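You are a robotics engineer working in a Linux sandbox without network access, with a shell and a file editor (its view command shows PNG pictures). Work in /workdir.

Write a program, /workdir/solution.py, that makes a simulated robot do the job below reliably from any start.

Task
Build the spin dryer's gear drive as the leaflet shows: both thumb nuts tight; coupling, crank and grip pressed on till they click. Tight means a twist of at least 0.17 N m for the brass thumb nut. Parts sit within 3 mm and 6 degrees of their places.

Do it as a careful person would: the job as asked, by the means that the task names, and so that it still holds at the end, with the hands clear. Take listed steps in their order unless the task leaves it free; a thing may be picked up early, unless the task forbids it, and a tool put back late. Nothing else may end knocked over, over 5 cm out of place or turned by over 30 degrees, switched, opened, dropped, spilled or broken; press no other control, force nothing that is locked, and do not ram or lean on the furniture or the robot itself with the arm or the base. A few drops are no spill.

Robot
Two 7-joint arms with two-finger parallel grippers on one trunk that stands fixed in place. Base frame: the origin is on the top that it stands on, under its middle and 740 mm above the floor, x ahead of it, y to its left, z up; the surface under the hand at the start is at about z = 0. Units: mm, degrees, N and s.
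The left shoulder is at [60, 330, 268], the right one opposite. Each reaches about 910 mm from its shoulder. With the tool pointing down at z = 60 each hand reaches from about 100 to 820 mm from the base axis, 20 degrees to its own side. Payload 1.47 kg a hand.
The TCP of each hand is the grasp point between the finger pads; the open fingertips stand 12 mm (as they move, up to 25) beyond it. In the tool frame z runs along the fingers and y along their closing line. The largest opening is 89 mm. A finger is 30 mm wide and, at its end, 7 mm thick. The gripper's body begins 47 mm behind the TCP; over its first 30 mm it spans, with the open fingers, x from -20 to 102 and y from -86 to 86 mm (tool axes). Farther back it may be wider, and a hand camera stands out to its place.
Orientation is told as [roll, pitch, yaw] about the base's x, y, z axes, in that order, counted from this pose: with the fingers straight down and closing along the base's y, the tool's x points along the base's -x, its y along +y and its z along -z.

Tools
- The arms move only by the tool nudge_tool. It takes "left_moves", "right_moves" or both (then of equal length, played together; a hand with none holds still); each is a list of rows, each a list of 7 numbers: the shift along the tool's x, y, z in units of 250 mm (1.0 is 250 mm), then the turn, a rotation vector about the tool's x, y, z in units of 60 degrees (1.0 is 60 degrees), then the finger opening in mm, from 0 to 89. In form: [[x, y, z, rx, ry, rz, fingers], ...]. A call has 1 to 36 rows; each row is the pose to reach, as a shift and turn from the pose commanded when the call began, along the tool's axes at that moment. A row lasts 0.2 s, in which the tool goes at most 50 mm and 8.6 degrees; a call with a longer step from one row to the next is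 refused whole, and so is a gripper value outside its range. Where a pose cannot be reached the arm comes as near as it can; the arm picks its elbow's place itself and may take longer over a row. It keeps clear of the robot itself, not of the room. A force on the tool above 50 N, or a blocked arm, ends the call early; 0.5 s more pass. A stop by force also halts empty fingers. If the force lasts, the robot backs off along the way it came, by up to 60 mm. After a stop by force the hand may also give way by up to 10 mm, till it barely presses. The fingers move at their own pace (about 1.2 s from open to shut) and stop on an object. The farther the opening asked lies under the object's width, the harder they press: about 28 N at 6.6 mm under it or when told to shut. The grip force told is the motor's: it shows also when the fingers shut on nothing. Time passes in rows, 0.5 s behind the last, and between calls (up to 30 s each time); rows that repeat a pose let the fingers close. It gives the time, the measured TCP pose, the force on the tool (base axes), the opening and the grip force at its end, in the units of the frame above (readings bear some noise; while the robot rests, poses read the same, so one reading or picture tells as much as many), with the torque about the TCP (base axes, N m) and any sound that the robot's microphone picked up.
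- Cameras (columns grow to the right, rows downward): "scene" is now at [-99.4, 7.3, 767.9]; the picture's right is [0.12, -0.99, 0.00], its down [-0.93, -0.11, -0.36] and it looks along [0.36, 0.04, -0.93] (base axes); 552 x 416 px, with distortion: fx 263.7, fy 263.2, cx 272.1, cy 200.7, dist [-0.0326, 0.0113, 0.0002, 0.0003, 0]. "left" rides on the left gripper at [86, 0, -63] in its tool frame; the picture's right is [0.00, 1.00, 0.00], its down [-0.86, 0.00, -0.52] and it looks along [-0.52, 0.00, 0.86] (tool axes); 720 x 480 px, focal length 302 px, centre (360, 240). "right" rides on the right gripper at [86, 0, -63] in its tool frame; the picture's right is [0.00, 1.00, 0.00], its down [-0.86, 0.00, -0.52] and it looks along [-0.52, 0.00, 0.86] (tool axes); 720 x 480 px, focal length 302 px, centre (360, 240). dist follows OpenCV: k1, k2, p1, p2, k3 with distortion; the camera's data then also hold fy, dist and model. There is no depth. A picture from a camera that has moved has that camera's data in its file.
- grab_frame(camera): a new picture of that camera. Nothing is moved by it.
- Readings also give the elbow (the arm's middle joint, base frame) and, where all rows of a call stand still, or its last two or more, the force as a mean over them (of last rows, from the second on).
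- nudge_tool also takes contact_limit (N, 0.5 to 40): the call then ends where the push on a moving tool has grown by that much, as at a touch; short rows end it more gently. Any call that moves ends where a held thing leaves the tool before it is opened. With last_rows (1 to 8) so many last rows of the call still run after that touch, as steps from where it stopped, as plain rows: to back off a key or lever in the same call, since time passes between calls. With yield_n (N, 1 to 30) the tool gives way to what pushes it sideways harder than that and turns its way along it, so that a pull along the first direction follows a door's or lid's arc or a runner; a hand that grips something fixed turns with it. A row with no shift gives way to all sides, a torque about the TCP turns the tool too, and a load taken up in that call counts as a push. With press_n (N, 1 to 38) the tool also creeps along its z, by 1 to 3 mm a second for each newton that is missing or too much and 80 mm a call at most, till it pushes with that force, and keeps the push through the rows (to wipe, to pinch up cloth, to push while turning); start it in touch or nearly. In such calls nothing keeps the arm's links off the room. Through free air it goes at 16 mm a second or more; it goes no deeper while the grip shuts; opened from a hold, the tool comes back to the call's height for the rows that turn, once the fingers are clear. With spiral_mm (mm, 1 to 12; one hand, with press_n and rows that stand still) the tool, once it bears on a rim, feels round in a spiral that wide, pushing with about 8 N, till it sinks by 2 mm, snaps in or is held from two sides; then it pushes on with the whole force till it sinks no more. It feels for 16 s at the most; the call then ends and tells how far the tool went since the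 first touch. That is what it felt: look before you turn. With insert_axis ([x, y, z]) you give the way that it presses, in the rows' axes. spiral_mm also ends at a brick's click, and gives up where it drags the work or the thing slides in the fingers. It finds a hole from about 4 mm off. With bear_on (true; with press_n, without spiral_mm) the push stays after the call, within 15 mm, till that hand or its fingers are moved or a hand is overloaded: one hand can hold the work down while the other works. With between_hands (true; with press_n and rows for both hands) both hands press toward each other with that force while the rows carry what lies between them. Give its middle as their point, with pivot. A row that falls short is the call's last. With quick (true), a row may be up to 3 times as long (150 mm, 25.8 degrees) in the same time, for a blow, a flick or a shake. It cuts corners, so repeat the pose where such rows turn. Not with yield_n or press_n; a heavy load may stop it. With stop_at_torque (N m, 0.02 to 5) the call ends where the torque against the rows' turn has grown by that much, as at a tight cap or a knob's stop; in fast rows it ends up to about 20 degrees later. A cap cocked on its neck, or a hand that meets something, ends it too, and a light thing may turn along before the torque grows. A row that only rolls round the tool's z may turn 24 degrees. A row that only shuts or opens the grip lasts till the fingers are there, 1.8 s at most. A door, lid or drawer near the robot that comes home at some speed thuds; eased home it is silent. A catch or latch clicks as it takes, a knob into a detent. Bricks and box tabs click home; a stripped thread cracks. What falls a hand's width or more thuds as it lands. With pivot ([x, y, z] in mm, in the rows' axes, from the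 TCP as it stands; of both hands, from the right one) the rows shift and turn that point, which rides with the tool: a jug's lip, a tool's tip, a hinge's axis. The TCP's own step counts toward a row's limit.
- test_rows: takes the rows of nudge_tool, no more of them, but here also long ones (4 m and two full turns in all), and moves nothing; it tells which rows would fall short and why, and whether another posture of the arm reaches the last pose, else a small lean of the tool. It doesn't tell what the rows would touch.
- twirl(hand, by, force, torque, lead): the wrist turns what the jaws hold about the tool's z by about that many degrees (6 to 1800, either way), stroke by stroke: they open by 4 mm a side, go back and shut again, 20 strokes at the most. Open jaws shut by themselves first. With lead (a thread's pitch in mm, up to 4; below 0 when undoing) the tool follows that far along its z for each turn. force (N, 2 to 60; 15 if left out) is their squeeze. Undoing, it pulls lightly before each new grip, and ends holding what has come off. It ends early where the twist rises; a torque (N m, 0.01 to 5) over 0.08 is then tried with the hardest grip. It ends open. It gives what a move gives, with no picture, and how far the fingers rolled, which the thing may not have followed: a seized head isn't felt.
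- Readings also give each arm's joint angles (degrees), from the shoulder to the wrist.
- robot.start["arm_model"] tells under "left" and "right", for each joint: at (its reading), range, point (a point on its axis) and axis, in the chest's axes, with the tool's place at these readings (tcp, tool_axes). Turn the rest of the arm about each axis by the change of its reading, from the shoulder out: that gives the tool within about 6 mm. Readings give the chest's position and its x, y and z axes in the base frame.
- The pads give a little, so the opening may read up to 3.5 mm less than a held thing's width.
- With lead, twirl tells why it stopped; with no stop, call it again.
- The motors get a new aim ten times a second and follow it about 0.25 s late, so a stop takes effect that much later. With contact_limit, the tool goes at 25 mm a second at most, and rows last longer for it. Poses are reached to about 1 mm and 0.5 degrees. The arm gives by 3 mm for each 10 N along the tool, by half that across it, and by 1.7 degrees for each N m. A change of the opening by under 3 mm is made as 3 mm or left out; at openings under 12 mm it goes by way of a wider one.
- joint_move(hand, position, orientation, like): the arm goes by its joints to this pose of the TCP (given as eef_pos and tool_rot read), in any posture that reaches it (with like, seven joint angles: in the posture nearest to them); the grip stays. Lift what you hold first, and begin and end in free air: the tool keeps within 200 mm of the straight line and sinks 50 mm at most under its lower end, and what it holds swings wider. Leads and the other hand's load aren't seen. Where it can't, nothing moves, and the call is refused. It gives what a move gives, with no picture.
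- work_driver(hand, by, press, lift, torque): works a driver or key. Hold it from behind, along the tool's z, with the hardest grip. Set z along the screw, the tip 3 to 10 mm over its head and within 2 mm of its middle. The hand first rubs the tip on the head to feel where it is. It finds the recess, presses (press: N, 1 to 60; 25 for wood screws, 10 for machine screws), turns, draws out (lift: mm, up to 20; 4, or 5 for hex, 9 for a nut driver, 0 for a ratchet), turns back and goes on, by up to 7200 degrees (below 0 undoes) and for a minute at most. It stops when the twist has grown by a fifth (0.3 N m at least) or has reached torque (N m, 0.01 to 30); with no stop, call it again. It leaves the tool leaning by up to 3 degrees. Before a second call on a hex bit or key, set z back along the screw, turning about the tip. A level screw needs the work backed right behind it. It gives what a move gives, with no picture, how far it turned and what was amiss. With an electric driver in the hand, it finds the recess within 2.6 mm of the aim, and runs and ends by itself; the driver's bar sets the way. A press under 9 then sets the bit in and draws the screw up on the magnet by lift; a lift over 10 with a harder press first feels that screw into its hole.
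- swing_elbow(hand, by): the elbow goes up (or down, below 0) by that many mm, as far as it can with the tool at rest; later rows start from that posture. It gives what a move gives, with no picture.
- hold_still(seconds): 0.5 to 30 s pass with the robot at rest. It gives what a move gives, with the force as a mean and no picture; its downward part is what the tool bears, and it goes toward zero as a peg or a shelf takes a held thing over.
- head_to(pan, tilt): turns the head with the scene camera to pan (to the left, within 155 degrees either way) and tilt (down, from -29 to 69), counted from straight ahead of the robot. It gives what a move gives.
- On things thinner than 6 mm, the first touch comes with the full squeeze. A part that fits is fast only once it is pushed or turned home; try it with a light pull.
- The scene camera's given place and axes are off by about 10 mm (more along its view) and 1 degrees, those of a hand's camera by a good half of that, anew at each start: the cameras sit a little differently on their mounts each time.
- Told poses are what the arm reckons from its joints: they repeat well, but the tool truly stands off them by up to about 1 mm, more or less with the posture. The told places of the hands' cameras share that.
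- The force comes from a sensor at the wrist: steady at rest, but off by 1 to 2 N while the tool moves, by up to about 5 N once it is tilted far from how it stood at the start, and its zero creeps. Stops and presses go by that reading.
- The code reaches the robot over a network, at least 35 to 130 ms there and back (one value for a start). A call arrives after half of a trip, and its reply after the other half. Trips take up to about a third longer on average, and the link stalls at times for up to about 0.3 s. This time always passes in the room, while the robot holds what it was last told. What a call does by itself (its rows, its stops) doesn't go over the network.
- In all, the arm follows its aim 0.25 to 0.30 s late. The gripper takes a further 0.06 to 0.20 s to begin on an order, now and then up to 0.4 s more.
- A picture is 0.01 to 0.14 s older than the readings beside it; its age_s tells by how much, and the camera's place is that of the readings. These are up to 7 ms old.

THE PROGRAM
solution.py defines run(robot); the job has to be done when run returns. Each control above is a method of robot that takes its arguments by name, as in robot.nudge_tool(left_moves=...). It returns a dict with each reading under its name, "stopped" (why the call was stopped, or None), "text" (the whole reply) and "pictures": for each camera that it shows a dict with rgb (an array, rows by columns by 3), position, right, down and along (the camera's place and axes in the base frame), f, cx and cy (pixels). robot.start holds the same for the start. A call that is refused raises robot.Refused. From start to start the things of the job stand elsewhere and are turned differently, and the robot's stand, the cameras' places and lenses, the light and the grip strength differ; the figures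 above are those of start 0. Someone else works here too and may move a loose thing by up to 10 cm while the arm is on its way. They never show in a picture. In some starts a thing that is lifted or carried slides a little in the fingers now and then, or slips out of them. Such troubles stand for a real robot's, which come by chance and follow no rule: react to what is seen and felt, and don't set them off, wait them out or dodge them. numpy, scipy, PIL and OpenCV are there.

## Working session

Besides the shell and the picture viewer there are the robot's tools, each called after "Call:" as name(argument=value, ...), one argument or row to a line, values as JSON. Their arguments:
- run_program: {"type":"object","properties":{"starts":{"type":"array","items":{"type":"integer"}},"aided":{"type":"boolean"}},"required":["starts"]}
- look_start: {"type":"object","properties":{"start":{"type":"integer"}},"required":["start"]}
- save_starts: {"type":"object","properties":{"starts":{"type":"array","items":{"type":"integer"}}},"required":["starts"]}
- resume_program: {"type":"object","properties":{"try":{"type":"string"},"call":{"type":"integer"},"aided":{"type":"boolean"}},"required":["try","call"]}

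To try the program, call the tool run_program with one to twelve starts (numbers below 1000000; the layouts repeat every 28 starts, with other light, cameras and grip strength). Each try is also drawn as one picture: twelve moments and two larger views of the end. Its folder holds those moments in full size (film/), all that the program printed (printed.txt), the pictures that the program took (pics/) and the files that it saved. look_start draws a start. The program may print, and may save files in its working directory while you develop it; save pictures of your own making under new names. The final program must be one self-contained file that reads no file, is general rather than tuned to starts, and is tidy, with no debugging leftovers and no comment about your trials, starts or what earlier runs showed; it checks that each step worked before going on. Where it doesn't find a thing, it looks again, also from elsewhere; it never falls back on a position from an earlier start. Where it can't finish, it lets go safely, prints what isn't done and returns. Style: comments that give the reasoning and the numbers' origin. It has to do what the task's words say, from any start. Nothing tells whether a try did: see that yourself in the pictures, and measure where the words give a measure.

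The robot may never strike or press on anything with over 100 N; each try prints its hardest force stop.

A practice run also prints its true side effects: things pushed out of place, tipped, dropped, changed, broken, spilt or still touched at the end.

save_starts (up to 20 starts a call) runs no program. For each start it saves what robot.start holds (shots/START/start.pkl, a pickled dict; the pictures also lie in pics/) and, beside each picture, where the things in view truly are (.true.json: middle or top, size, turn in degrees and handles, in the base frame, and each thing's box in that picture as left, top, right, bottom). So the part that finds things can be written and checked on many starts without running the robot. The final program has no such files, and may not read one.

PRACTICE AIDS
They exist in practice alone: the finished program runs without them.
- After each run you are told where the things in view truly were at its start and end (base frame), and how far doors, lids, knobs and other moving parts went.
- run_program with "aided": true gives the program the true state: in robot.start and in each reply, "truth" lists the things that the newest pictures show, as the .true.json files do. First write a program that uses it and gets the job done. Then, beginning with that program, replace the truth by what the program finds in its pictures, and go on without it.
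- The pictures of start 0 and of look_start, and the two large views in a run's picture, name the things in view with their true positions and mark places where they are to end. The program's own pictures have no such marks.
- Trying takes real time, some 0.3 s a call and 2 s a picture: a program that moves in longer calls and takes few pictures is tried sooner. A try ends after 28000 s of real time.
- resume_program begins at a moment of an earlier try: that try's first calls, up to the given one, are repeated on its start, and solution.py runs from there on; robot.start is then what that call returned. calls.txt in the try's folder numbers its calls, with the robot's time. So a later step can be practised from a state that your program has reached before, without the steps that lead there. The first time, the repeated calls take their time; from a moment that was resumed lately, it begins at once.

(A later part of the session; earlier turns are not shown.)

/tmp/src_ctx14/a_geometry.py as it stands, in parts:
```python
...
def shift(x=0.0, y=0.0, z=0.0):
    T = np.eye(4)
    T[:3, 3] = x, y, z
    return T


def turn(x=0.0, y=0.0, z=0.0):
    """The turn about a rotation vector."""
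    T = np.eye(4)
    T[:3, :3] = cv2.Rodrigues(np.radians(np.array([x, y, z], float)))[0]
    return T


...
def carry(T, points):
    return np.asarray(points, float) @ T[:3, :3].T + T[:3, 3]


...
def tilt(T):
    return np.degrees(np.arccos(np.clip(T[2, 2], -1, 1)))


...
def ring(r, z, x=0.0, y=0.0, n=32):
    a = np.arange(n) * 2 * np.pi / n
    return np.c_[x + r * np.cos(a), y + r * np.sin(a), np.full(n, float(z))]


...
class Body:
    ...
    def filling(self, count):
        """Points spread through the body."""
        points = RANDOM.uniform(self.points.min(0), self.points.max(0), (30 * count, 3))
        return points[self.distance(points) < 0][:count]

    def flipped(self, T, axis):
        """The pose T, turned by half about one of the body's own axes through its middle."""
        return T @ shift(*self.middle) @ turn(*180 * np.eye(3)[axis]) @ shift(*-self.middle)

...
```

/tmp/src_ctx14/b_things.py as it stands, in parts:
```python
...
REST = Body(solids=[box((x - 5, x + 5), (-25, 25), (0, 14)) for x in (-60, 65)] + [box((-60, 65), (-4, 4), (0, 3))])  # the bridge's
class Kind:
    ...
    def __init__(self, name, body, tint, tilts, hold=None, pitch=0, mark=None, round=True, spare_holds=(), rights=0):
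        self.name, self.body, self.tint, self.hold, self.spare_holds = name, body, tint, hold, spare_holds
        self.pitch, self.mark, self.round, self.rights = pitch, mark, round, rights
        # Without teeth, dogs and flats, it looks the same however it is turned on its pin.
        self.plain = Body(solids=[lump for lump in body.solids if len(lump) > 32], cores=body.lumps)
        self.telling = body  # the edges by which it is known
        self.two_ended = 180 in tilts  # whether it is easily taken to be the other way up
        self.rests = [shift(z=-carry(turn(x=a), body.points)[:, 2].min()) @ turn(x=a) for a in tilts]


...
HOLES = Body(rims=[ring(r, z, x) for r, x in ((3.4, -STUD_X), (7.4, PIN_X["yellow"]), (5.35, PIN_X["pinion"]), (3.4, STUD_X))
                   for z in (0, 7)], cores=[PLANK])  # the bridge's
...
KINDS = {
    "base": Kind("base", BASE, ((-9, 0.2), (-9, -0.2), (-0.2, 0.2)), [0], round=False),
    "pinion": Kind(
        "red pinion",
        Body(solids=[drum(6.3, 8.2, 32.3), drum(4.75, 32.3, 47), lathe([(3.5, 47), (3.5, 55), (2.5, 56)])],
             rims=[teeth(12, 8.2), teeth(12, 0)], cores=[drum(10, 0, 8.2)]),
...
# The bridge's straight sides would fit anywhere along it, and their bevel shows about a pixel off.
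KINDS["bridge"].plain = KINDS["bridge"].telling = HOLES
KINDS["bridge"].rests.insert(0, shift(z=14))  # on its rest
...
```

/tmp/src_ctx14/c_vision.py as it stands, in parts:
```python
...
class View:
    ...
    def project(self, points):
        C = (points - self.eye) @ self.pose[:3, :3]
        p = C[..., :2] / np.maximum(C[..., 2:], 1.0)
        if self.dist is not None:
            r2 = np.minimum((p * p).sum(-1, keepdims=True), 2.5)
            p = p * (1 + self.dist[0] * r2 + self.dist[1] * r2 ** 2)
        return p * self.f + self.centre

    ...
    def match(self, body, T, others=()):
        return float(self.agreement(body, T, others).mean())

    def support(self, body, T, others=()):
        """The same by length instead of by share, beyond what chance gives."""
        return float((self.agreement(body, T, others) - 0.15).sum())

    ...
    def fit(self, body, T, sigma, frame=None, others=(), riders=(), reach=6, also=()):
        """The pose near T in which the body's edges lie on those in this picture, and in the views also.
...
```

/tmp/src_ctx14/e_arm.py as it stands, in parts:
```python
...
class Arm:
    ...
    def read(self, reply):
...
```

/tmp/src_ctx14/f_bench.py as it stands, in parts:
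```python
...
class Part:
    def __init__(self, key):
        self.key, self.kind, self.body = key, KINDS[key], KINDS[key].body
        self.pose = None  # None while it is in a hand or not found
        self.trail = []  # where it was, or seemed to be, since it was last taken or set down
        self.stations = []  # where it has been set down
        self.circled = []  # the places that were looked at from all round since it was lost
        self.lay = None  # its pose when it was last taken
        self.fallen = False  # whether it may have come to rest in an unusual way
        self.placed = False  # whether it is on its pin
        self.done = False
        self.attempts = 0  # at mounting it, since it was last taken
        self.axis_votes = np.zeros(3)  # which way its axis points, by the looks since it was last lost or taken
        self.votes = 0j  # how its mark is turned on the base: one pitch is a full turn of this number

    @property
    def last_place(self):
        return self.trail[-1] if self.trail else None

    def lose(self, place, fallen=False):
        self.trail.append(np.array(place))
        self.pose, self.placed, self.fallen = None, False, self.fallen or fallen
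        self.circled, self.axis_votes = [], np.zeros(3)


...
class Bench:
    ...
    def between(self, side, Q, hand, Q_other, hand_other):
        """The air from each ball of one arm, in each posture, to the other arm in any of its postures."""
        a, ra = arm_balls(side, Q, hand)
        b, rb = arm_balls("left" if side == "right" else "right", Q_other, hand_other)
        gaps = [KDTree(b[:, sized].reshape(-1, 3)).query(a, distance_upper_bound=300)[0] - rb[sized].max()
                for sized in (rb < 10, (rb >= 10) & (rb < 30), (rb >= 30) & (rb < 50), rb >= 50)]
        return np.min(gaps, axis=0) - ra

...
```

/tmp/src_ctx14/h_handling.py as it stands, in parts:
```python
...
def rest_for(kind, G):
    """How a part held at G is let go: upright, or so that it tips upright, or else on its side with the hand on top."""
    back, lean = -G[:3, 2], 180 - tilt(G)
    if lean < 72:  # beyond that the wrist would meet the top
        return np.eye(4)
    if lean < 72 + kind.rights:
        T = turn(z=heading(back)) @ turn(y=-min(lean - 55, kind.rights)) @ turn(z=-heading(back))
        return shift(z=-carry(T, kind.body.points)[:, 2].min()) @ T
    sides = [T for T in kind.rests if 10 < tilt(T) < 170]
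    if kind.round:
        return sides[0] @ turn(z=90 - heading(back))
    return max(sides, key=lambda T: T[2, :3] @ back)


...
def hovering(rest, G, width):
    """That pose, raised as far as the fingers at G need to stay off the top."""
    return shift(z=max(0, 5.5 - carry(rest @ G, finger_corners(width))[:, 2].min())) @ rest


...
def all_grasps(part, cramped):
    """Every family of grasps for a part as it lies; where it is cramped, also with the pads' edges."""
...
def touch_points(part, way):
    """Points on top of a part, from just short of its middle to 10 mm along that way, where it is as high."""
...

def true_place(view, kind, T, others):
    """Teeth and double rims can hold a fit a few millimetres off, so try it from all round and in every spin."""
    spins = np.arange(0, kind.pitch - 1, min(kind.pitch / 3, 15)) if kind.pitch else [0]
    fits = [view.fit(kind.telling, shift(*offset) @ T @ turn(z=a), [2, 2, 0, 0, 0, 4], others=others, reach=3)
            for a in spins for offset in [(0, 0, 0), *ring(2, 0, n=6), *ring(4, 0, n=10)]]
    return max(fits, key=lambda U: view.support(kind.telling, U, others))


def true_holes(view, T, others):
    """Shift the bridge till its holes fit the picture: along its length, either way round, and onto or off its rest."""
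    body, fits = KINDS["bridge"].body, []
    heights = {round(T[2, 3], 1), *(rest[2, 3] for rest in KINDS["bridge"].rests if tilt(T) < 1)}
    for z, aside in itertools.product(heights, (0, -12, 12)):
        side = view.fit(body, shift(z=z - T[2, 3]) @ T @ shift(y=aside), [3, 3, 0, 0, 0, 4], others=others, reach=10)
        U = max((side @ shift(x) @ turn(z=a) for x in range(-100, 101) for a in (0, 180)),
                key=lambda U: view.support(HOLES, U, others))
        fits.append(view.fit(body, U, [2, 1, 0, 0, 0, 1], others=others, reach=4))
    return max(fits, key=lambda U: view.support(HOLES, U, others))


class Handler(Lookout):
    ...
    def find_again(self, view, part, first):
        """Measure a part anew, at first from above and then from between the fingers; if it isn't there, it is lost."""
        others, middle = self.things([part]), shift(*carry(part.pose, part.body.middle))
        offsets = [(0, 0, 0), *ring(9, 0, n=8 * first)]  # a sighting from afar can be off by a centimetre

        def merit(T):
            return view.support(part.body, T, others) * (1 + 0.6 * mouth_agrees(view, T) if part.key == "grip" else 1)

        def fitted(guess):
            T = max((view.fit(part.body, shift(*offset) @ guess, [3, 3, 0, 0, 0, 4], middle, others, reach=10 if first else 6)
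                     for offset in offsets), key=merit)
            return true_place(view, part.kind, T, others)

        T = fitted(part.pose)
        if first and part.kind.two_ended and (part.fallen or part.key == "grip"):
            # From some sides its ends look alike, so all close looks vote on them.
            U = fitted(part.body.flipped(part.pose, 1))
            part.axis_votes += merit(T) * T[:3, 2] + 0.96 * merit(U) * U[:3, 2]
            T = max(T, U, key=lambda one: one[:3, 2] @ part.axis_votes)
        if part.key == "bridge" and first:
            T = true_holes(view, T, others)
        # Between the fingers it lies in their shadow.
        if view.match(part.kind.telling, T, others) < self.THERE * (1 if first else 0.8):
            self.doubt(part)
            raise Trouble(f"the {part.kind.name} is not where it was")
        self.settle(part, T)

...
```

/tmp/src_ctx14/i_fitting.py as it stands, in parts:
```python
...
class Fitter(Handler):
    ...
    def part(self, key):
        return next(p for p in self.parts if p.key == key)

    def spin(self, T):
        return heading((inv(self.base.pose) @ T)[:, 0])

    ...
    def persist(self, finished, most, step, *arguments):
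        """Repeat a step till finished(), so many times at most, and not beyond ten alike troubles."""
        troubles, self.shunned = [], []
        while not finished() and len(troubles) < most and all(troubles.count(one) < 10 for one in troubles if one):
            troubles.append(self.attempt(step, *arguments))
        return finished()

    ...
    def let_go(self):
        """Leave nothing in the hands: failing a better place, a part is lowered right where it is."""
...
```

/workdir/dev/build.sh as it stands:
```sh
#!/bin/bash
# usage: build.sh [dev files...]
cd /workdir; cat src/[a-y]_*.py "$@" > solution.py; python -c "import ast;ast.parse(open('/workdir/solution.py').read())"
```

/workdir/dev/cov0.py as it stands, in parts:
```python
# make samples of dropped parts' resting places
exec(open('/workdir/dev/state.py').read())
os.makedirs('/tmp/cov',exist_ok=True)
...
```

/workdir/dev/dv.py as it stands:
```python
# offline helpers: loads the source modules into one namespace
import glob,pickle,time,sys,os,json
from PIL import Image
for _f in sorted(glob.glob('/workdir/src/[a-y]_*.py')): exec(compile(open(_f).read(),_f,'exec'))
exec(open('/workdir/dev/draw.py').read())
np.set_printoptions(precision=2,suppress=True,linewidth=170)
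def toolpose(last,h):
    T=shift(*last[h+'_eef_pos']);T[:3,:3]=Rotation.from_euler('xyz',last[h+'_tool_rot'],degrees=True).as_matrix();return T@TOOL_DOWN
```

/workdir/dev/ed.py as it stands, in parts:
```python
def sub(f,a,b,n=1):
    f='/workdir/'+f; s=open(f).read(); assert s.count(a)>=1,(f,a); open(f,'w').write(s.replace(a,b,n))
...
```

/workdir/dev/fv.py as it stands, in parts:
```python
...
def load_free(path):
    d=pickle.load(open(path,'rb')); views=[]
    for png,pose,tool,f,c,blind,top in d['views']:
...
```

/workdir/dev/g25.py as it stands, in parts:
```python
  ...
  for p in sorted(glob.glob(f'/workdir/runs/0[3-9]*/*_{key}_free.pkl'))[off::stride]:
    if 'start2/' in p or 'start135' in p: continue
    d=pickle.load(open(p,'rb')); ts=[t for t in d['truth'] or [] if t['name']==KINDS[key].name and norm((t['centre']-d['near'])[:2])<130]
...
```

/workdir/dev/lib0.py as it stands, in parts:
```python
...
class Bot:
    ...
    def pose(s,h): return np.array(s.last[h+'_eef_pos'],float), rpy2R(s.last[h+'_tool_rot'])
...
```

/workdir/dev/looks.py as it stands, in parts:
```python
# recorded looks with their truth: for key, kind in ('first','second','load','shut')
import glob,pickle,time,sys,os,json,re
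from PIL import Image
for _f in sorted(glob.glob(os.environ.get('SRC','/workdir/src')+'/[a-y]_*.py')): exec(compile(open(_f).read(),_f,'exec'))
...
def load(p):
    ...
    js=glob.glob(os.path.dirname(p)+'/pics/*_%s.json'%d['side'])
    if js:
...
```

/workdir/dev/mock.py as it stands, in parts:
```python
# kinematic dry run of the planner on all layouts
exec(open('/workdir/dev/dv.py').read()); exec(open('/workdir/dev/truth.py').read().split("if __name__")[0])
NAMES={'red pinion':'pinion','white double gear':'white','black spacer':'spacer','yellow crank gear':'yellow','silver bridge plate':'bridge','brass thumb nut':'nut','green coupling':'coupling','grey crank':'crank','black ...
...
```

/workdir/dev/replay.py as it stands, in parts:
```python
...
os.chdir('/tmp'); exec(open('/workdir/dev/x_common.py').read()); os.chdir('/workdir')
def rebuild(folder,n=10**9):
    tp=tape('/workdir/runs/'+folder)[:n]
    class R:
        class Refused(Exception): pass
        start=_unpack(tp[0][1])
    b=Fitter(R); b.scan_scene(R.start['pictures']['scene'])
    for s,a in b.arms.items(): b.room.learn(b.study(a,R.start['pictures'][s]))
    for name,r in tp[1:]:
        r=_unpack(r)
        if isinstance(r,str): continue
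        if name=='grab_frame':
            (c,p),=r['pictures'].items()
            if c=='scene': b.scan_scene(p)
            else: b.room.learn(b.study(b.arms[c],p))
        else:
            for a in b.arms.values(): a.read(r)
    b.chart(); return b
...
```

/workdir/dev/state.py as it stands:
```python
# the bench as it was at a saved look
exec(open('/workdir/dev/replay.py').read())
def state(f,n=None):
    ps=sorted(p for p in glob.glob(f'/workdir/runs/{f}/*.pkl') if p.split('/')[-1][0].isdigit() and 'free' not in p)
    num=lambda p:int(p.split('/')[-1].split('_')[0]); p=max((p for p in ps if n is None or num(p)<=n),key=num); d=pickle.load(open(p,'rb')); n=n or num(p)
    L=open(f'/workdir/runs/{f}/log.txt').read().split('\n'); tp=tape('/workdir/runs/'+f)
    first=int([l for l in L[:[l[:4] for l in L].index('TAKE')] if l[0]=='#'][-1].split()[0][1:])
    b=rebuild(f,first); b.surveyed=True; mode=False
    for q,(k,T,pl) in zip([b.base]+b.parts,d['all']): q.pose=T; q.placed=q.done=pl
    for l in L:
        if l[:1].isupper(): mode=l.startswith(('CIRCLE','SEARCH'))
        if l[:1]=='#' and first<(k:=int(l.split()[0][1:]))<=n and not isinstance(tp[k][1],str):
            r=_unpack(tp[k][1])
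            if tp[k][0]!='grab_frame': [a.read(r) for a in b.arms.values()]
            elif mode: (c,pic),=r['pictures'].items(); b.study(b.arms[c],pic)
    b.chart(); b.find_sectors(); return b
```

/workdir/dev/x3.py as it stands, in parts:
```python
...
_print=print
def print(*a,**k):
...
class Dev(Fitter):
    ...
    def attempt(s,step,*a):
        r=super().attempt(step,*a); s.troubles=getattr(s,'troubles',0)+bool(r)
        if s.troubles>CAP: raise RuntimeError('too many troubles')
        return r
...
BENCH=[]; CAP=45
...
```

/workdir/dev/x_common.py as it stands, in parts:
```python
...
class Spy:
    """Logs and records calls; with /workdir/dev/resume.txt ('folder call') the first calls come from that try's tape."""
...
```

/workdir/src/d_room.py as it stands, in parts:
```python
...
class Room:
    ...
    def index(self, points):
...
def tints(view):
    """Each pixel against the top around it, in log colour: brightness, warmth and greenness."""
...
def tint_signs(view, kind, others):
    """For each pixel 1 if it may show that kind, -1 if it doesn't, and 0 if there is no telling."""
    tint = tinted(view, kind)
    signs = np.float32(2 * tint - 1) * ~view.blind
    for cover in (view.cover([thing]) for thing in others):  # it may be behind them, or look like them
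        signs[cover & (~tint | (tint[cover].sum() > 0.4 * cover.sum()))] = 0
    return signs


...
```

View /workdir/dev/v.png

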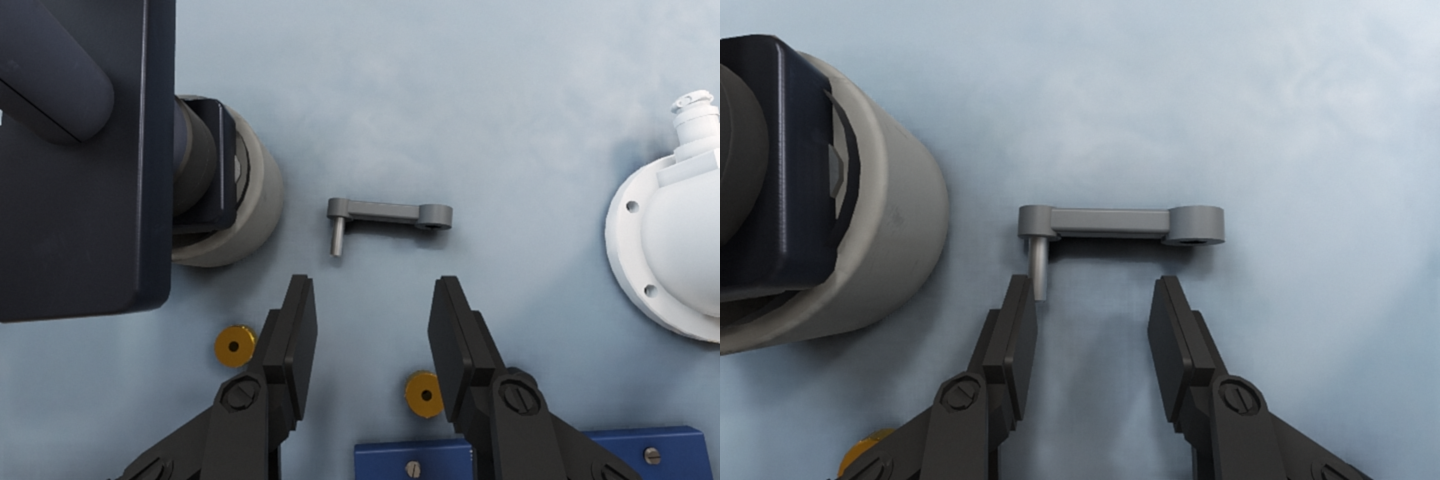

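```bash
cd /workdir && sed -n 1,95p src/d_room.py; cat dev/x5.py | head -60
```

```text
# ---------------------------------------------------------------------------------------------
# The room: wherever a camera sees the bench's top, its line of sight was free
# ---------------------------------------------------------------------------------------------

class Room:
    CELL = 5.0
    SIZE = np.array([1400, 840])  # of the top, as the scene camera shows it
    LEVELS = (0, 25, 50, 80, 120, 170, 220)
    TALL = 280  # what has not been seen may be as tall as the leaflet, the tallest thing here

    def __init__(self):
        self.cells = np.moveaxis(np.mgrid[-600:1100:self.CELL, -1200:1200:self.CELL, :1][..., 0], 0, -1)
        self.height = np.full(self.cells.shape[:2], self.TALL, np.float32)
        self.votes = np.zeros_like(self.height)  # of the pictures, for and against each cell being top
        self.walls = self.edges = np.zeros((0, 3))  # (nx, ny, d): inside while n . p < d
        self.slabs = []

    def find_top(self, view):
        """Set view.top: smooth stretches, outside the mask view.blind, with the colour of the top.

        The top is bluer than walls, floor and leaflet by 0.25 and more in log colour; coloured
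        light moves its own colour by up to 0.25, but gently.
        """
        L = np.log(cv2.GaussianBlur(view.image, (0, 0), 1.4) + 8)
        slope = np.hypot(*(norm(cv2.Sobel(L, -1, *way), axis=2) for way in ((1, 0), (0, 1)))) / 8
        smooth = (slope < 0.035) & ~view.blind
        known = self.height == 0
        if not known.any():  # the robot stands on the top
            known = norm(self.cells - [150, 0, 0], axis=2) < 250
        pixels = view.project(self.cells[known])
        u, v = pixels[view.shows(pixels)].round().astype(int).T
        view.top = np.zeros_like(smooth)
        if smooth[v, u].sum() < 50:
            return
        L = L - np.median(L[v, u][smooth[v, u]], axis=0)
        blue, green = L @ [-2, 1, 1], L @ [-1, 2, -1]
        _, labels, stats, _ = cv2.connectedComponentsWithStats(np.uint8(smooth & (blue > -0.3)), connectivity=4)
        areas = stats[:, cv2.CC_STAT_AREA] / labels.size
        for k in np.nonzero(areas > 0.004)[0][1:]:
            patch = labels == k
            # The leaflet's drawings have the top's colour too, but lie over no known top.
            if np.median(blue[patch]) > -0.15 and abs(np.median(green[patch])) < 0.12 and (
                    areas[k] > 0.04 or patch[v, u].sum() > 20):
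                view.top |= patch

    def learn(self, view):
        pixels = view.project(self.cells)
        shown = view.shows(pixels)
        u, v = pixels[shown].round().astype(int).T
        self.votes[shown] += np.where(view.top, 1, -0.7 * ~view.blind)[v, u]  # less against: things hide the top
        for z in self.LEVELS:
            i, j = np.nonzero(self.height > z)
            pixels = view.project(self.cells[i, j] + [0, 0, z])
            shown = view.shows(pixels)
            u, v = pixels[shown].round().astype(int).T
            free = view.top[v, u]
            self.height[i[shown][free], j[shown][free]] = z

    def outline(self, robot_balls):
        """Work out the top's four edges, and the walls that may rise at them."""
        seen = self.cells[cv2.morphologyEx(np.uint8(self.votes > 0), cv2.MORPH_OPEN, disc(5)) > 0]

        def most_covered(yaw):
            tiles = (carry(turn(z=yaw), seen)[:, :2] // 20).astype(int) + 90
            counts = np.bincount(tiles @ [180, 1], minlength=180 ** 2).reshape(180, 180)
            middle = divmod(uniform_filter(counts / 1.0, self.SIZE // 20 + 1, mode="constant").argmax(), 180)
            return seen[(abs(tiles - middle) <= self.SIZE // 40).all(1), :2]

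        # In bright light a pale wall can pass for the top, so only as much counts as the top can cover.
        top = max(map(most_covered, range(0, 180, 2)), key=len)
        corners = cv2.boxPoints(cv2.minAreaRect(top.astype(np.float32))).astype(float)
        self.middle = np.r_[corners.mean(0), 0]
        out = (corners + np.roll(corners, 1, 0)) / 2 - self.middle[:2]
        normals = out / norm(out, axis=1, keepdims=True)
        self.edges = np.c_[normals, np.zeros(4)]
        for edge, (x, y) in zip(self.edges, normals):
            # An edge is where a fifth of the top's strips reach: fewer may be a patch of wall taken for top.
            strips = top @ [-y, x] // 25
            edge[2] = np.percentile([(top[strips == k] @ [x, y]).max() for k in np.unique(strips)], 80)
        # The long side at the robot's back is open. At the others a wall may rise, though not
        # through where the arms stood at the start.
        back = np.argmin(normals[:, 0] / norm(out, axis=1))
        self.front_edge, self.walls = self.edges[back], np.delete(self.edges, back, 0)
        middles, radii = robot_balls
        self.walls[:, 2] = np.maximum(self.walls[:, 2], (middles[:, :2] @ self.walls[:, :2].T + radii[:, None]).max(0))

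    def chart(self, things):
        """Work out the distances to all that is not one of the known things."""
        for body, T in things:
            near = norm(self.cells - T[:3, 3] * [1, 1, 0], axis=2) < body.radius + norm(body.middle[:2]) + 20
            gaps = [body.distance(carry(inv(T), self.cells[near] + [0, 0, z])) for z in (5, 18)]
            self.height[near] *= np.min(gaps, axis=0) > 15
        height = self.height * (self.inside(self.front_edge[None], self.cells) > 20)
        height *= cv2.morphologyEx(np.uint8(height > 0), cv2.MORPH_OPEN, disc(13))  # narrower is a part or a shadow

# lets parts fall on purpose, to practise the recovery
CAP=60
class Dev(Dev):
    def __init__(s,robot):
        super().__init__(robot); s.rng=np.random.default_rng(int(robot.start['pictures']['scene']['rgb'].sum())%100000)
        s.stage={p:s.rng.choice(['rise','mid','mid','over','entry','no']) for p in s.parts}
    def fumble(s,arm,stage):
        if arm.load and s.stage[arm.load[0]]==stage:
            s.stage[arm.load[0]]='no'; log('FUMBLE',arm.load[0].key,stage,arm.pose[:3,3].round())
            arm.set_fingers(arm.opening+8); arm.set_fingers(0); raise Blocked('the held thing left the tool')
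    def follow(s,arm,route):
        s.fumble(arm,'rise')
        if arm.load and s.stage[arm.load[0]]=='mid':
            k=s.rng.integers(1,len(route)); super().follow(arm,[*route[:k],route[k-1]+(route[k]-route[k-1])*s.rng.uniform(.2,.9)]); s.fumble(arm,'mid')
        super().follow(arm,route); s.fumble(arm,'over')
    def regard_load(s,arm,view):
        s.fumble(arm,'entry'); return super().regard_load(arm,view)
```

```bash
cd /workdir && cat > /tmp/e6.py <<'EOF'
exec(open('dev/ed.py').read())
sub('src/d_room.py','''    signs = np.float32(2 * tint - 1) * ~view.blind
    for cover in''','''    signs = np.float32(2 * tint - 1) * ~view.blind
    if kind == "bridge":  # stood on its edge, it mirrors the top in its faces
        signs[~tint & ~view.top & (abs(view.tints[..., 1:]) < 0.15).all(2)] *= 0.1
    for cover in''')
EOF
python3 /tmp/e6.py; sed -i "s#if 'start2/' in p or 'start135' in p: continue#if 'start2/' in p or os.environ.get('ONLY','') not in p: continue#" dev/g25.py
export OMP_NUM_THREADS=1 OPENBLAS_NUM_THREADS=1; (ONLY=start135 python3 dev/g25.py bridge 2 0 > /tmp/g25_a.txt &) ; ONLY=start135 timeout 500 python3 dev/g25.py bridge 2 1 > /tmp/g25_b.txt; sleep 20; cat /tmp/g25_a.txt /tmp/g25_b.txt
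```

```text
040 135/468_bridge 0.34 e9 t104/90 y0
040 135/517_bridge 0.22 e272 t64/90 y18
040 135/617_bridge 0.37 e10 t66/90 y180
040 135/756_bridge 0.27 e204 t66/90 y10
n 4 bad 4
040 135/459_bridge 0.44 e9 t90/90 y0
040 135/532_bridge 0.36 e22 t75/90 y180
040 135/599_bridge 0.24 e278 t116/90 y165
040 135/767_bridge 0.36 e22 t101/90 y180
n 4 bad 4
```

```bash
cd /workdir && cat > /tmp/t6.py <<'EOF'
exec(open('/workdir/dev/dv.py').read())
import collections,traceback
errs=collections.Counter()
for key in KINDS:
    if key=='base': continue
    for k in range(14):
        p=Part(key); T=np.eye(4); T[:3,:3]=Rotation.random(random_state=k).as_matrix(); T=shift(z=-carry(T,p.body.points)[:,2].min()+10*(k%3==0))@T
        if key in('bridge','spacer') and tilt(T)>100: T=p.body.flipped(T,0)
        p.pose,p.fallen=T,True
        try:
            for w,H,d in all_grasps(p,True):
                for G in H[::9]: r=rest_for(p.kind,G); hovering(r,G,w)
            touch_points(p,np.array([35.,0,0]))
        except Exception as e: errs[key,repr(e)[:60],traceback.extract_tb(e.__traceback__)[-1].name]+=1
print(errs)
EOF
time python3 /tmp/t6.py
```

```text
Counter({('bridge', "ValueError('max() iterable argument is empty')", 'rest_for'): 3})
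real	0m43.149s
user	0m42.937s
sys	0m0.400s
```

```bash
cd /workdir && cat > /tmp/e7.py <<'EOF'
exec(open('dev/ed.py').read())
sub('src/h_handling.py','''    if lean < 72 + kind.rights:
''','''    sides = [T for T in kind.rests if 10 < tilt(T) < 170]
    if lean < 72 + kind.rights or not sides:
''')
sub('src/h_handling.py','''    sides = [T for T in kind.rests if 10 < tilt(T) < 170]
    if kind.round:
''','''    if kind.round:
''')
EOF
python3 /tmp/e7.py; cat > /tmp/t7.py <<'EOF'
exec(open('/workdir/dev/fv.py').read())
body=KINDS['bridge'].body
for n in (459,468,517,532,599,617,756,767):
    views,d,others=load_free(f'/workdir/runs/040_start135/{n}_bridge_free.pkl')
    t=[t for t in d['truth'] if t['name']==KINDS['bridge'].name][0]
    T=shift(*t['centre'])@turn(z=t['yaw'])@turn(x=90)@shift(*-body.middle)
    U=views[0].fit(body,T,(2,2,0,0,0,3),shift(*t['centre']),others,also=views[1:],reach=4)
    signs=[tint_signs(v,'bridge',others) for v in views]; P=carry(U,body.filling(80))
    print(n,(U-T)[:3,3].round(1),'body',[round(v.match(body,U,others),2) for v in views],'holes',[round(v.match(HOLES,U,others),2) for v in views],'votes',[round(float(map_coordinates(s,v.project(P)[:,::-1].T,order=1).mean()),2) for v,s in zip(views,signs)])
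EOF
python3 /tmp/t7.py
```

```text
459 [-1.   0.7  0. ] body [0.91, 0.67, 0.13] holes [0.95, 0.83, 0.12] votes [0.91, 0.25, 0.24]
468 [0.4 0.6 0. ] body [0.83, 0.67, 0.12, 0.52] holes [0.63, 0.34, 0.1, 0.71] votes [0.49, 0.19, 0.24, 0.2]
517 [-0.7 -1.   0. ] body [0.75, 0.39, 0.73, 0.87] holes [0.74, 0.4, 0.62, 0.77] votes [0.21, 0.18, 0.19, 0.28]
532 [-0.3  0.3  0. ] body [0.87, 0.4, 0.69] holes [0.4, 0.28, 0.76] votes [0.23, 0.25, 0.22]
599 [-0.8 -1.   0. ] body [0.44, 0.22, 0.72, 0.92] holes [0.49, 0.27, 0.75, 0.82] votes [0.11, 0.18, 0.24, 0.25]
617 [-0.6  0.5  0. ] body [0.87, 0.48, 0.73] holes [0.43, 0.19, 0.8] votes [0.31, 0.26, 0.1]
756 [-1.  -0.4  0. ] body [0.51, 0.89, 0.18, 0.2] holes [0.62, 0.76, 0.13, 0.27] votes [0.0, 0.31, 0.23, 0.16]
767 [-0.3  0.3  0. ] body [0.92, 0.65, 0.24, 0.69] holes [0.62, 0.3, 0.39, 0.7] votes [0.73, 0.28, 0.41, 0.04]
```

```bash
cd /workdir && cat > /tmp/e8.py <<'EOF'
exec(open('dev/ed.py').read())
sub('src/b_things.py','''        self.telling = body  # the edges by which it is known
''','')
sub('src/b_things.py','KINDS["bridge"].plain = KINDS["bridge"].telling = HOLES','KINDS["bridge"].plain = HOLES')
sub('src/f_bench.py','''    def lose(self, place''','''    @property
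    def telling(self):
        """The edges by which it is known from above: of the bridge its holes, unless it stands on its edge."""
        on_edge = abs(self.pose[2, 1]) > 0.9 and self.pose[2, 3] < 25
        return HOLES if self.key == "bridge" and not on_edge else self.body

    def lose(self, place''')
between('src/h_handling.py','def true_place(','def true_holes','''def true_place(view, part, T, others):
    """Teeth and double rims can hold a fit a few millimetres off, so try it from all round and in every spin."""
    pitch = part.kind.pitch
    spins = np.arange(0, pitch - 1, min(pitch / 3, 15)) if pitch else [0]
    fits = [view.fit(part.telling, shift(*offset) @ T @ turn(z=a), [2, 2, 0, 0, 0, 4], others=others, reach=3)
            for a in spins for offset in [(0, 0, 0), *ring(2, 0, n=6), *ring(4, 0, n=10)]]
    return max(fits, key=lambda U: view.support(part.telling, U, others))


''')
sub('src/h_handling.py','true_place(view, part.kind, T, others)','true_place(view, part, T, others)')
sub('src/h_handling.py','if part.key == "bridge" and first:','if part.telling is HOLES and first:')
sub('src/h_handling.py','view.match(part.kind.telling, T','view.match(part.telling, T')
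EOF
python3 /tmp/e8.py; grep -n "telling" src/*.py dev/*.py | grep -v "^src" ; grep -n -B2 -A12 "bridge plate slipped" runs/040_start135/log.txt | cut -c1-150 | head -40; ls dev/*.py | tr '\n' ' '
```

```text
597-#452 nudge l1[0 0 0 0 0 0 0] | t954 290.7 -52.2 162.4 / -0.1 0.2 104.4 F -0.4 0.8 0.3 Tz 0.01 w 0.0 14.7   
598-!! the held thing left the tool
599:!! the silver bridge plate slipped out of the fingers
600-CIRCLE [291. -52. 162.]
601-#453 joint hand=left | t955 290.3 -102.7 169.4 / 0 -0.2 89.9 F -0.4 0.7 0.2 Tz 0.0 w 0.0 14.8 q 60 8 2 118 0 55 -28  
602-#454 nudge l1[0 0 0 0 0 0 50] | t957 290.2 -102.4 169.9 / 0 -0.1 90 F -0.5 0.8 0.1 Tz 0.01 w 49.6 0.1   
603-#455 grab_ camera=left 
604-#456 joint hand=left | t960 240.2 -52.3 170.1 / -0.1 -0.2 -0.1 F -0.1 0.5 -0.1 Tz 0.0 w 49.6 0.1 q 58 -5 6 132 0 52 -116  
605-#457 grab_ camera=left 
606-#458 joint hand=left | t964 334 -27.4 170 / -0.1 -0.1 -149.9 F -0.3 0.6 0.2 Tz 0.01 w 49.6 0.1 q 45 0 8 127 0 53 82  
607-#459 grab_ camera=left 
608-  FREE bridge 0.20 [465.6  66.4  67.4] y-104.4 t141.8 on base [-28.1 196.5  67.6] y-0.9 t141.8 TRUTH d[182.2 197.3  48.7] y-90.0 t90 z[0.0, 32.0] 
609-CIRCLE [ 261. -211.   14.]
610-#460 joint hand=left | t973 286.2 -168.1 169.8 / 0.1 0.2 -120.2 F -0.4 0.7 0.6 Tz 0.0 w 49.6 0.0 q 63 18 3 104 -1 58 126  
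611-#461 grab_ camera=left 
dev/cov0.py dev/cov1.py dev/cov2.py dev/crop.py dev/dr.py dev/draw.py dev/dv.py dev/e_head.py dev/ed.py dev/ex1.py dev/ex2.py dev/ex3.py dev/ex4.py dev/ex5.py dev/fv.py dev/g1.py dev/g10.py dev/g11.py dev/g12.py dev/g13.py dev/g14.py dev/g16.py dev/g17.py dev/g18.py dev/g19.py dev/g2.py dev/g20.py dev/g21.py dev/g22.py dev/g22s.py dev/g23.py dev/g24.py dev/g25.py dev/g3.py dev/g4.py dev/g5.py dev/g6.py dev/g7.py dev/g8.py dev/g9.py dev/geo1.py dev/geo2.py dev/geo3.py dev/geo4.py dev/geo5.py dev/geo6.py dev/k1.py dev/k2.py dev/kin0.py dev/lib0.py dev/looks.py dev/m.py dev/m2.py dev/m3.py dev/m4.py dev/m5.py dev/m6.py dev/m7.py dev/m8.py dev/m9.py dev/mkviews.py dev/mm.py dev/mock.py dev/mont.py dev/mp.py dev/p1.py dev/p10.py dev/p2.py dev/p3.py dev/p4.py dev/p5.py dev/p6.py dev/p7.py dev/p8.py dev/p9.py dev/pics.py dev/r1.py dev/r2.py dev/r3.py dev/r4.py dev/replay.py dev/s1.py dev/s2.py dev/s3.py dev/state.py dev/sv.py dev/sv2.py dev/t1.py dev/t2.py dev/t3.py dev/t4.py dev/t5.py dev/t6.py dev/t7.py dev/truth.py dev/vis0.py dev/vw.py dev/x1.py dev/x2.py dev/x3.py dev/x4.py dev/x5.py dev/x6.py dev/x7.py dev/x_common.py dev/x_room0.py 
```

```bash
cd /workdir && cat dev/x7.py; cat dev/resume.txt; sed -n 448,456p runs/040_start135/calls.txt | cut -c1-100
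```

```text
# drag experiments on the lying grip
def run(robot):
    robot=Spy(robot); b=Dev(robot); BENCH.append(b); b.survey(); p=b.part('grip'); arm=b.arms['right']; home=carry(p.pose,p.body.middle)
    # name, opening, across?, tool x along way?, lean, start offset behind crest, length, rows, press, flick
    V=[('flat across',0,1,1,0,0,20,12,3,0),('edge35 across 10',0,1,0,35,0,10,6,3,0),('edge35 flick',0,1,0,35,0,10,1,0,1),('edge35 behind 4',0,1,0,35,4,16,8,3,0),
       ('edge35 along',0,0,0,35,0,35,12,3,0),('flat along',0,0,0,0,0,35,12,3,0),('V along',11,0,1,0,0,35,12,3,0),('V across',11,1,0,0,0,35,12,3,0),('V25 across',9,1,0,25,0,35,12,3,0),('edge35 across 35',0,1,0,35,0,35,12,0,0),('edge35 along stiff',0,0,0,35,0,35,12,0,0)]
    for name,w,across,xway,lean,behind,L,n,press,flick in V:
      try:
        c=carry(p.pose,p.body.middle); ax=p.pose[:3,2]; way=np.cross(ax,[0,0,1]) if across else ax.copy()
        if way@(home-c)<0: way=-way
        gs=[]
        for roll in ((0,180) if xway else (90,270)):
            T=turn(z=heading(way))@turn(y=lean)@turn(z=roll)@TOOL_DOWN
            if w: G=shift(*c)@T@shift(z=-fingertip(w)-np.sqrt(11**2-(w/2+1)**2))
            else:
                cs=carry(T,box((-12,12),(-6.9,6.9),[fingertip(0)])); G=shift(*c+[0,0,11]-behind*way-cs[cs[:,2]<cs[:,2].min()+1].mean(0))@T
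            gs.append(G)
        r=b.rate('right',gs,w,[p]); G=gs[int(np.argmax(r))]
        if r.max()<0: _print(name,'no room'); continue
        b.reach_for(arm,p,shift(z=14)@G,w,looks=1); c=carry(p.pose,p.body.middle)
        arm.line(shift(z=-20)@arm.pose,mm=1.5,contact_limit=2); p0=arm.pose; f0=arm.force
        arm.play([shift(*way*L*s)@arm.pose for s in np.linspace(0,1,n+1)]+[shift(*way*2*L+[0,0,8])@arm.pose]*flick,**({'press_n':press} if press else {})); d=(arm.pose-p0)[:3,3]
        arm.line(shift(z=10)@arm.pose,mm=3); b.leave(arm); p.lose(c); b.search([b.study(arm)]); m=carry(p.pose,p.body.middle)-c
        _print(name,'F',f0,'hand dz %.1f'%d[2],'part along way %.0f aside %.0f'%(m@way,np.cross(way,m)[2]))
      except Trouble as e: _print(name,e); b.leave(arm); p.lose(c); b.search([b.study(arm)])
014_start6 174
448 947.7 s nudge_tool
449 949.7 s nudge_tool
450 951.8 s nudge_tool
451 952.6 s nudge_tool
452 954.2 s nudge_tool
453 955.2 s joint_move
454 956.9 s nudge_tool
455 956.9 s grab_frame
456 959.6 s joint_move
```

```bash
cd /workdir && cat > dev/x8.py <<'EOF'

# goes on from a moment of an older try with the present code; dev/skip.txt: folder call parts_to_do
def run(robot):
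    f,n,todo=open('/workdir/dev/skip.txt').read().split(); n=int(n); g=globals()
    src=open('/workdir/dev/replay.py').read(); exec('import glob\n'+src[src.index('def rebuild'):].replace('Fitter(R)','Dev(R)'),g)
    src=open('/workdir/dev/state.py').read(); exec(src[src.index('def state'):],g)
    b=state(f,n); spy=Spy(robot,old=[]); spy.n=n; b.robot=spy; BENCH.append(b)
    for a in b.arms.values(): a.robot=spy; a.read(robot.start); a.came_from=a.joints; a.asked=a.opening
    fr=[p for p in sorted(glob.glob(f'/workdir/runs/{f}/*_free.pkl')) if int(p.split('/')[-1].split('_')[0])>n]
    d=pickle.load(open(min(fr,key=lambda p:int(p.split('/')[-1].split('_')[0])),'rb')); b.rest=[(REST,T) for k,T in d['things'] if k=='rest']
    left=[p for p in b.parts if not p.done]; left[0].lay=np.eye(4); left[0].lose(d['near'],fallen=True)
    try:
        for part in left[:int(todo)]: b.persist(lambda: part.done,80,b.advance,part)
        b.let_go()
    except Exception: _print('\n'.join(l for l in traceback.format_exc().split('\n') if '^^' not in l)[-700:])
    _print('done:',sum(p.done for p in b.parts),'troubles',getattr(b,'troubles',0))
EOF
echo "040_start135 452 1" > dev/skip.txt; dev/build.sh dev/x_common.py dev/x3.py dev/x8.py; sed -n '/^class Arm/,$p' src/e_arm.py
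```

```text
class Arm:
    """One arm's controls, in poses of the base frame."""

    def __init__(self, robot, side):
        self.robot, self.side = robot, side
        self.clicked = False  # whether a click was heard since this was last reset
        self.read(robot.start)
        self.asked = 89.0  # the opening last asked for
        self.load = None  # (part, its pose in the tool frame)
        self.came_from = self.joints  # the posture in which its last leg through the room began
        self.clear_z = None  # while the hand is down at its work: the height that it came from
        self.told_camera = inv(self.pose) @ told_pose(robot.start["pictures"][side])
        self.camera = self.told_camera  # the camera's true pose in the tool frame, once calibrated
        self.trust = 0.0  # how well the fingers' outline bore that pose out

    def read(self, reply):
        self.pose = shift(*reply[self.side + "_eef_pos"])
        self.pose[:3, :3] = Rotation.from_euler("xyz", reply[self.side + "_tool_rot"], degrees=True).as_matrix()
        self.pose = self.pose @ TOOL_DOWN
        self.joints = np.array(reply[self.side + "_joint angles"], float)
        self.opening = reply[self.side + "_grip_width"]
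        self.force = np.array(reply[self.side + "_force"], float)
        self.torque = np.array(reply[self.side + "_wrist_torque"], float)
        self.stopped = reply["stopped"]
        heard = [line for line in reply["text"].splitlines() if line.startswith("heard")]
        self.clicked |= any(word in line for line in heard for word in ("snap", "click"))

    def play(self, poses, openings=None, **options):
        """One row for each pose; the fingers stay as asked, or take these openings."""
        openings = openings or [self.asked] * len(poses)
        steps = [inv(self.pose) @ T for T in poses]
        rows = [np.r_[D[:3, 3] / 250, turn_of(D) / 60, opening].round(6).tolist()
                for D, opening in zip(steps, openings)]
        self.asked = openings[-1]
        self.read(self.robot.nudge_tool(**{self.side + "_moves": rows}, **options))

    def line(self, goal, mm=25.0, degrees=8.0, **options):
        """Go straight to goal, with at most these steps a row, and come to rest."""
        D = inv(self.pose) @ goal
        n = int(np.clip(np.ceil(max(norm(D[:3, 3]) / mm, norm(turn_of(D)) / degrees)), 1, 33))
        shares = [(k + 1) / n for k in range(n)] + [1, 1]
        self.play([self.pose @ shift(*s * D[:3, 3]) @ turn(*s * turn_of(D)) for s in shares], **options)

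    def go(self, goal, **options):
        """The same, where nothing ought to be in the way."""
        self.line(goal, **options)
        if self.stopped or self.off(goal):
            raise Blocked(f"the {self.side} hand did not get there: {self.stopped or 'out of reach'}")

    def set_fingers(self, opening):
        self.play([self.pose], [opening])

    def joint_move(self, q):
        goal = frames(self.side, q)[2][0]
        angles = Rotation.from_matrix((goal @ TOOL_DOWN)[:3, :3]).as_euler("xyz", degrees=True)
        self.read(self.robot.joint_move(hand=self.side, position=goal[:3, 3].tolist(),
                                        orientation=angles.tolist(), like=q.tolist()))

    def push(self, most, farthest):
        """From a touch, press down with up to that force till it clicks or has gone that far; then ease off.

        The arm gives by 0.3 mm/N along the tool and 0.15 across. It also bends sideways under a push,
        which would cock the part or turn the crank, so each step gives way to the side force and
        takes back half of the drift.
        A held part is rocked about its foot as well: that takes the friction out of the fit, which
        is about half of the force needed.
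        """
        start, free, aim = self.pose, self.force, np.zeros(3)
        for _ in range(18):
            load = self.force - free
            if self.clicked or start[2, 3] - self.pose[2, 3] > farthest or (load[2] > most - 2 and not self.load):
                break
            step = np.r_[np.clip(0.2 * load[:2] + (start - self.pose)[:2, 3] / 2, -1.5, 1.5), -min(0.3 * (most - load[2]), 2.5)]
            goal, rocking = shift(*step) @ self.pose, []
            if self.load and load[2] > most - 6:
                foot = shift(*self.load[1][:3, 3])
                rocking = [goal @ foot @ turn(x=4 * np.sin(k * np.pi / 4)) @ inv(foot) for k in range(1, 16)]
            self.play(rocking + [goal] * 2)
            if self.stopped:
                return
            aim += step
        self.play([shift(*(self.pose - start)[:3, 3] - aim) @ self.pose] * 2)

    def tighten(self, by, torque):
        """Turn a nut on by that many degrees at the most; the twist that it took, if it stopped."""
        self.read(self.robot.twirl(hand=self.side, by=float(by), torque=torque, lead=1.0))
        self.asked = self.opening
        slipped_at = re.search(r"at about ([\d.]+) N m", self.stopped or "")
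        return float(slipped_at[1]) if slipped_at else torque * ("torque asked" in (self.stopped or ""))

    def trace(self, q):
        """Lead the tool along the way that the joints would take to q."""
        n = int(np.abs(q - self.joints).sum() / 3) + 2
        poses = list(frames(self.side, np.linspace(self.joints, q, n))[2][1:])
        for k in range(0, len(poses), 18):
            self.play(poses[k:k + 18])
            if self.stopped or self.off(poses[k:k + 18][-1]):
                return

    def off(self, goal):
        """Whether the tool has stayed clearly short of goal."""
        miss = inv(self.pose) @ goal
        return norm(miss[:3, 3]) > 4 or norm(turn_of(miss)) > 3

    def look(self, picture=None):
        picture = picture or self.robot.grab_frame(camera=self.side)["pictures"][self.side]
        if self.trust < 0.92 and not self.load:
            self.calibrate(View(picture, self.told_camera))
        tool = told_pose(picture) @ inv(self.told_camera)
        view = View(picture, tool @ self.camera, [(fingers(self.opening), tool)])
        view.tool = tool
        return view

    def calibrate(self, view):
        """Find where the camera truly sits from the outline of the fingers in its picture."""
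        body = fingers(self.opening)
        # Its told place is off by about 5 mm and half a degree, which is more than one fit finds.
        guesses = [self.told_camera @ inv(self.camera)] + [shift(*at) for at in box(*[(-6, 6)] * 3)]
        for guess in guesses:
            T = view.fit(body, guess, [5, 5, 5, 0.5, 0.5, 0.5], self.told_camera, reach=30)
            if view.match(body, T) > self.trust:
                self.camera, self.trust = inv(T) @ self.told_camera, view.match(body, T)
            if self.trust > 0.88:
                break
```

Call:
resume_program(
  try="040_start135",
  call=452,
  aided=true,
)

```text
start 135: the program ran to its end; ended at 1132 s after 77 calls; force stops 0; side effects: none; picture: runs/046_start135/film.png
truly, at the start (base frame, mm): red pinion middle [141.0, 178.0, 28.0], turned 46.0 degrees; white double gear middle [327.0, 356.0, 16.0], turned 157.0 degrees; black spacer middle [369.0, 127.0, 7.0], turned 14.0 degrees; yellow crank gear middle [528.0, 215.0, 31.0], turned 169.0 degrees; silver bridge plate middle [262.0, -210.0, 18.0], turned -76.0 degrees; brass thumb nut middle [360.0, 64.0, 7.0], turned -121.0 degrees; brass thumb nut middle [211.0, -50.0, 7.0], turned 74.0 degrees; green coupling middle [149.0, 101.0, 8.0], turned 53.0 degrees; grey crank middle [103.0, 27.0, 11.0], turned -76.0 degrees; black crank grip middle [183.0, -141.0, 11.0], turned -113.0 degrees; gear drive leaflet middle [538.0, -73.0, 133.0], turned -98.0 degrees; bridge rest middle [262.0, -213.0, 7.0], turned -76.0 degrees
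truly, at the end (base frame, mm): red pinion middle [259.0, 47.0, 40.0], turned -11.0 degrees; white double gear middle [267.0, 79.0, 28.0], turned 107.0 degrees; yellow crank gear middle [275.0, 115.0, 54.0], turned -112.0 degrees; silver bridge plate middle [268.0, 85.0, 49.0], turned -104.0 degrees; brass thumb nut middle [360.0, 64.0, 7.0], turned -121.0 degrees; brass thumb nut middle [211.0, -50.0, 7.0], turned 74.0 degrees; green coupling middle [149.0, 101.0, 8.0], turned 53.0 degrees; grey crank middle [103.0, 27.0, 11.0], turned -76.0 degrees; black crank grip middle [183.0, -141.0, 11.0], turned -113.0 degrees; gear drive leaflet middle [538.0, -73.0, 133.0], turned -98.0 degrees; bridge rest middle [254.0, -212.0, 7.0], turned -72.0 degrees; yellow spares bin middle [413.0, -514.0, 35.0], turned -102.0 degrees; yellow spares bin middle [195.0, -483.0, 35.0], turned -108.0 degrees
done: 5 troubles 0
```

```bash
cd /workdir && grep -v "^#" runs/046_start135/log.txt | cut -c1-150
```

```text
CIRCLE [291. -52. 162.]
  FREE bridge 0.43 [ 279.4 -132.1   16.7] y-89.8 t90.1 on base [208.4  61.8  16.9] y13.7 t90.1 TRUTH d[-1.1  0.9  0.7] y-90.0 t90 z[0.0, 32.0] 10s
TAKE bridge left [ -5.2 -18.1   3.5] lean 90 rate 11.8 cpu 29
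  seen bridge [ 278.9 -143.    16.7] y-89.9 t90.1 d [ -0.5 -10.9] m0.94 TRUTH d[ -1.6 -10.    0.7] y-90.0 t90 z[0.0, 32.0]
  seen bridge [ 279.6 -134.6   16.7] y-89.9 t90.1 d [0.8 8.4] m0.51 TRUTH d[-0.9 -1.6  0.7] y-90.0 t90 z[0.0, 32.0]
  held [11.   3.8 15.1] m0.66 TRUTH d[ -0.5  12.5 -77.3] y-90.0 t90 z[78.0, 110.0]
SETDOWN bridge right
  load [10.9  3.5 14.8] [-0.  -0.3  0.4] m0.50 TRUTH d[-4.1 -0.4  1.6] y-104.0 t145 z[19.0, 80.0]
CIRCLE [360. -90.  28.]
  FREE bridge 0.58 [358.9 -91.4   0. ] y-104.5 t0.0 on base [150.2 129.6   0.2] y-1.0 t0.0 TRUTH d[-1.1 -1.4 -0.5] y-104.0 t180 z[0.0, 7.0] 12s
TAKE bridge left [ 0.   0.  26.6] lean 0 rate 10.4 cpu 53
  seen bridge [360.2 -90.5   0. ] y-104.5 t0.0 d [1.3 0.9] m0.92 TRUTH d[ 0.2 -0.5 -0.5] y-104.0 t180 z[0.0, 7.0]
  seen bridge [359.9 -89.9   0. ] y-104.5 t0.0 d [-0.3  0.6] m0.75 TRUTH d[-0.1  0.1 -0.5] y-104.0 t180 z[0.0, 7.0]
  held [ 0.2 -0.1 26.9] m0.75 TRUTH d[  0.5   0.9 -80.5] y-105.0 t180 z[80.0, 87.0]
MOUNT bridge spin 0 rate 19.2
  load [ 0.2 -0.1 27.4] [-0.  0. -0.] m0.78 TRUTH d[ 0.1  0.5 -0.6] y-103.0 t180 z[97.0, 104.0]
  base [268.6  85.7  -0.1] y-103.6 t0.0 m0.61 pinion:4(0.27) white:-9(0.07) yellow:-15(0.30)
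  insert to z 71.8
  gap 0.1 side [-0.4 -0.1]
  base [268.9  85.8  -0.1] y-103.4 t0.0 m0.58 pinion:4(0.19) white:-9(0.05) yellow:-11(0.58)
  INSPECT bridge [0.8 0.1 0.9] y-0.4 t0.0 m0.88 TRUTH d[ 0.9 -0.1 -0. ] y-104.0 t180 z[45.0, 52.0]
```

```bash
cd /workdir && sed -i "s#if 'start2/' in p or os.environ#if 'start2/' in p or 'start135' in p or os.environ#" dev/g25.py; dev/build.sh dev/x_common.py dev/x3.py; export OMP_NUM_THREADS=1 OPENBLAS_NUM_THREADS=1; (python3 dev/g25.py bridge 2 0 > /tmp/g25_a.txt &) ; timeout 540 python3 dev/g25.py bridge 2 1 > /tmp/g25_b.txt; sleep 30; cat /tmp/g25_a.txt /tmp/g25_b.txt
```

```text
035 19/270_bridge 0.57 e1 t168/162 y0
035 19/309_bridge 0.59 e5 t0/162 y0
035 19/352_bridge 0.61 e5 t0/162 y0
040 131/200_bridge 0.49 e7 t33/23 y180
044 183/206_bridge 0.47 e1 t9/177 y180
044 194/262_bridge 0.68 e3 t170/0 y0
045 189/357_bridge 0.67 e3 t167/0 y0
n 22 bad 7
034 25/183_bridge 0.57 e18 t6/175 y180
035 19/287_bridge 0.67 e5 t0/162 y0
035 19/326_bridge 0.53 e5 t0/162 y0
040 131/546_bridge 0.13 e155 t141/0 y93
040 137/223_bridge 0.39 e10 t1/0 y0
045 190/295_bridge 0.59 e1 t0/0 y179
n 21 bad 6
```

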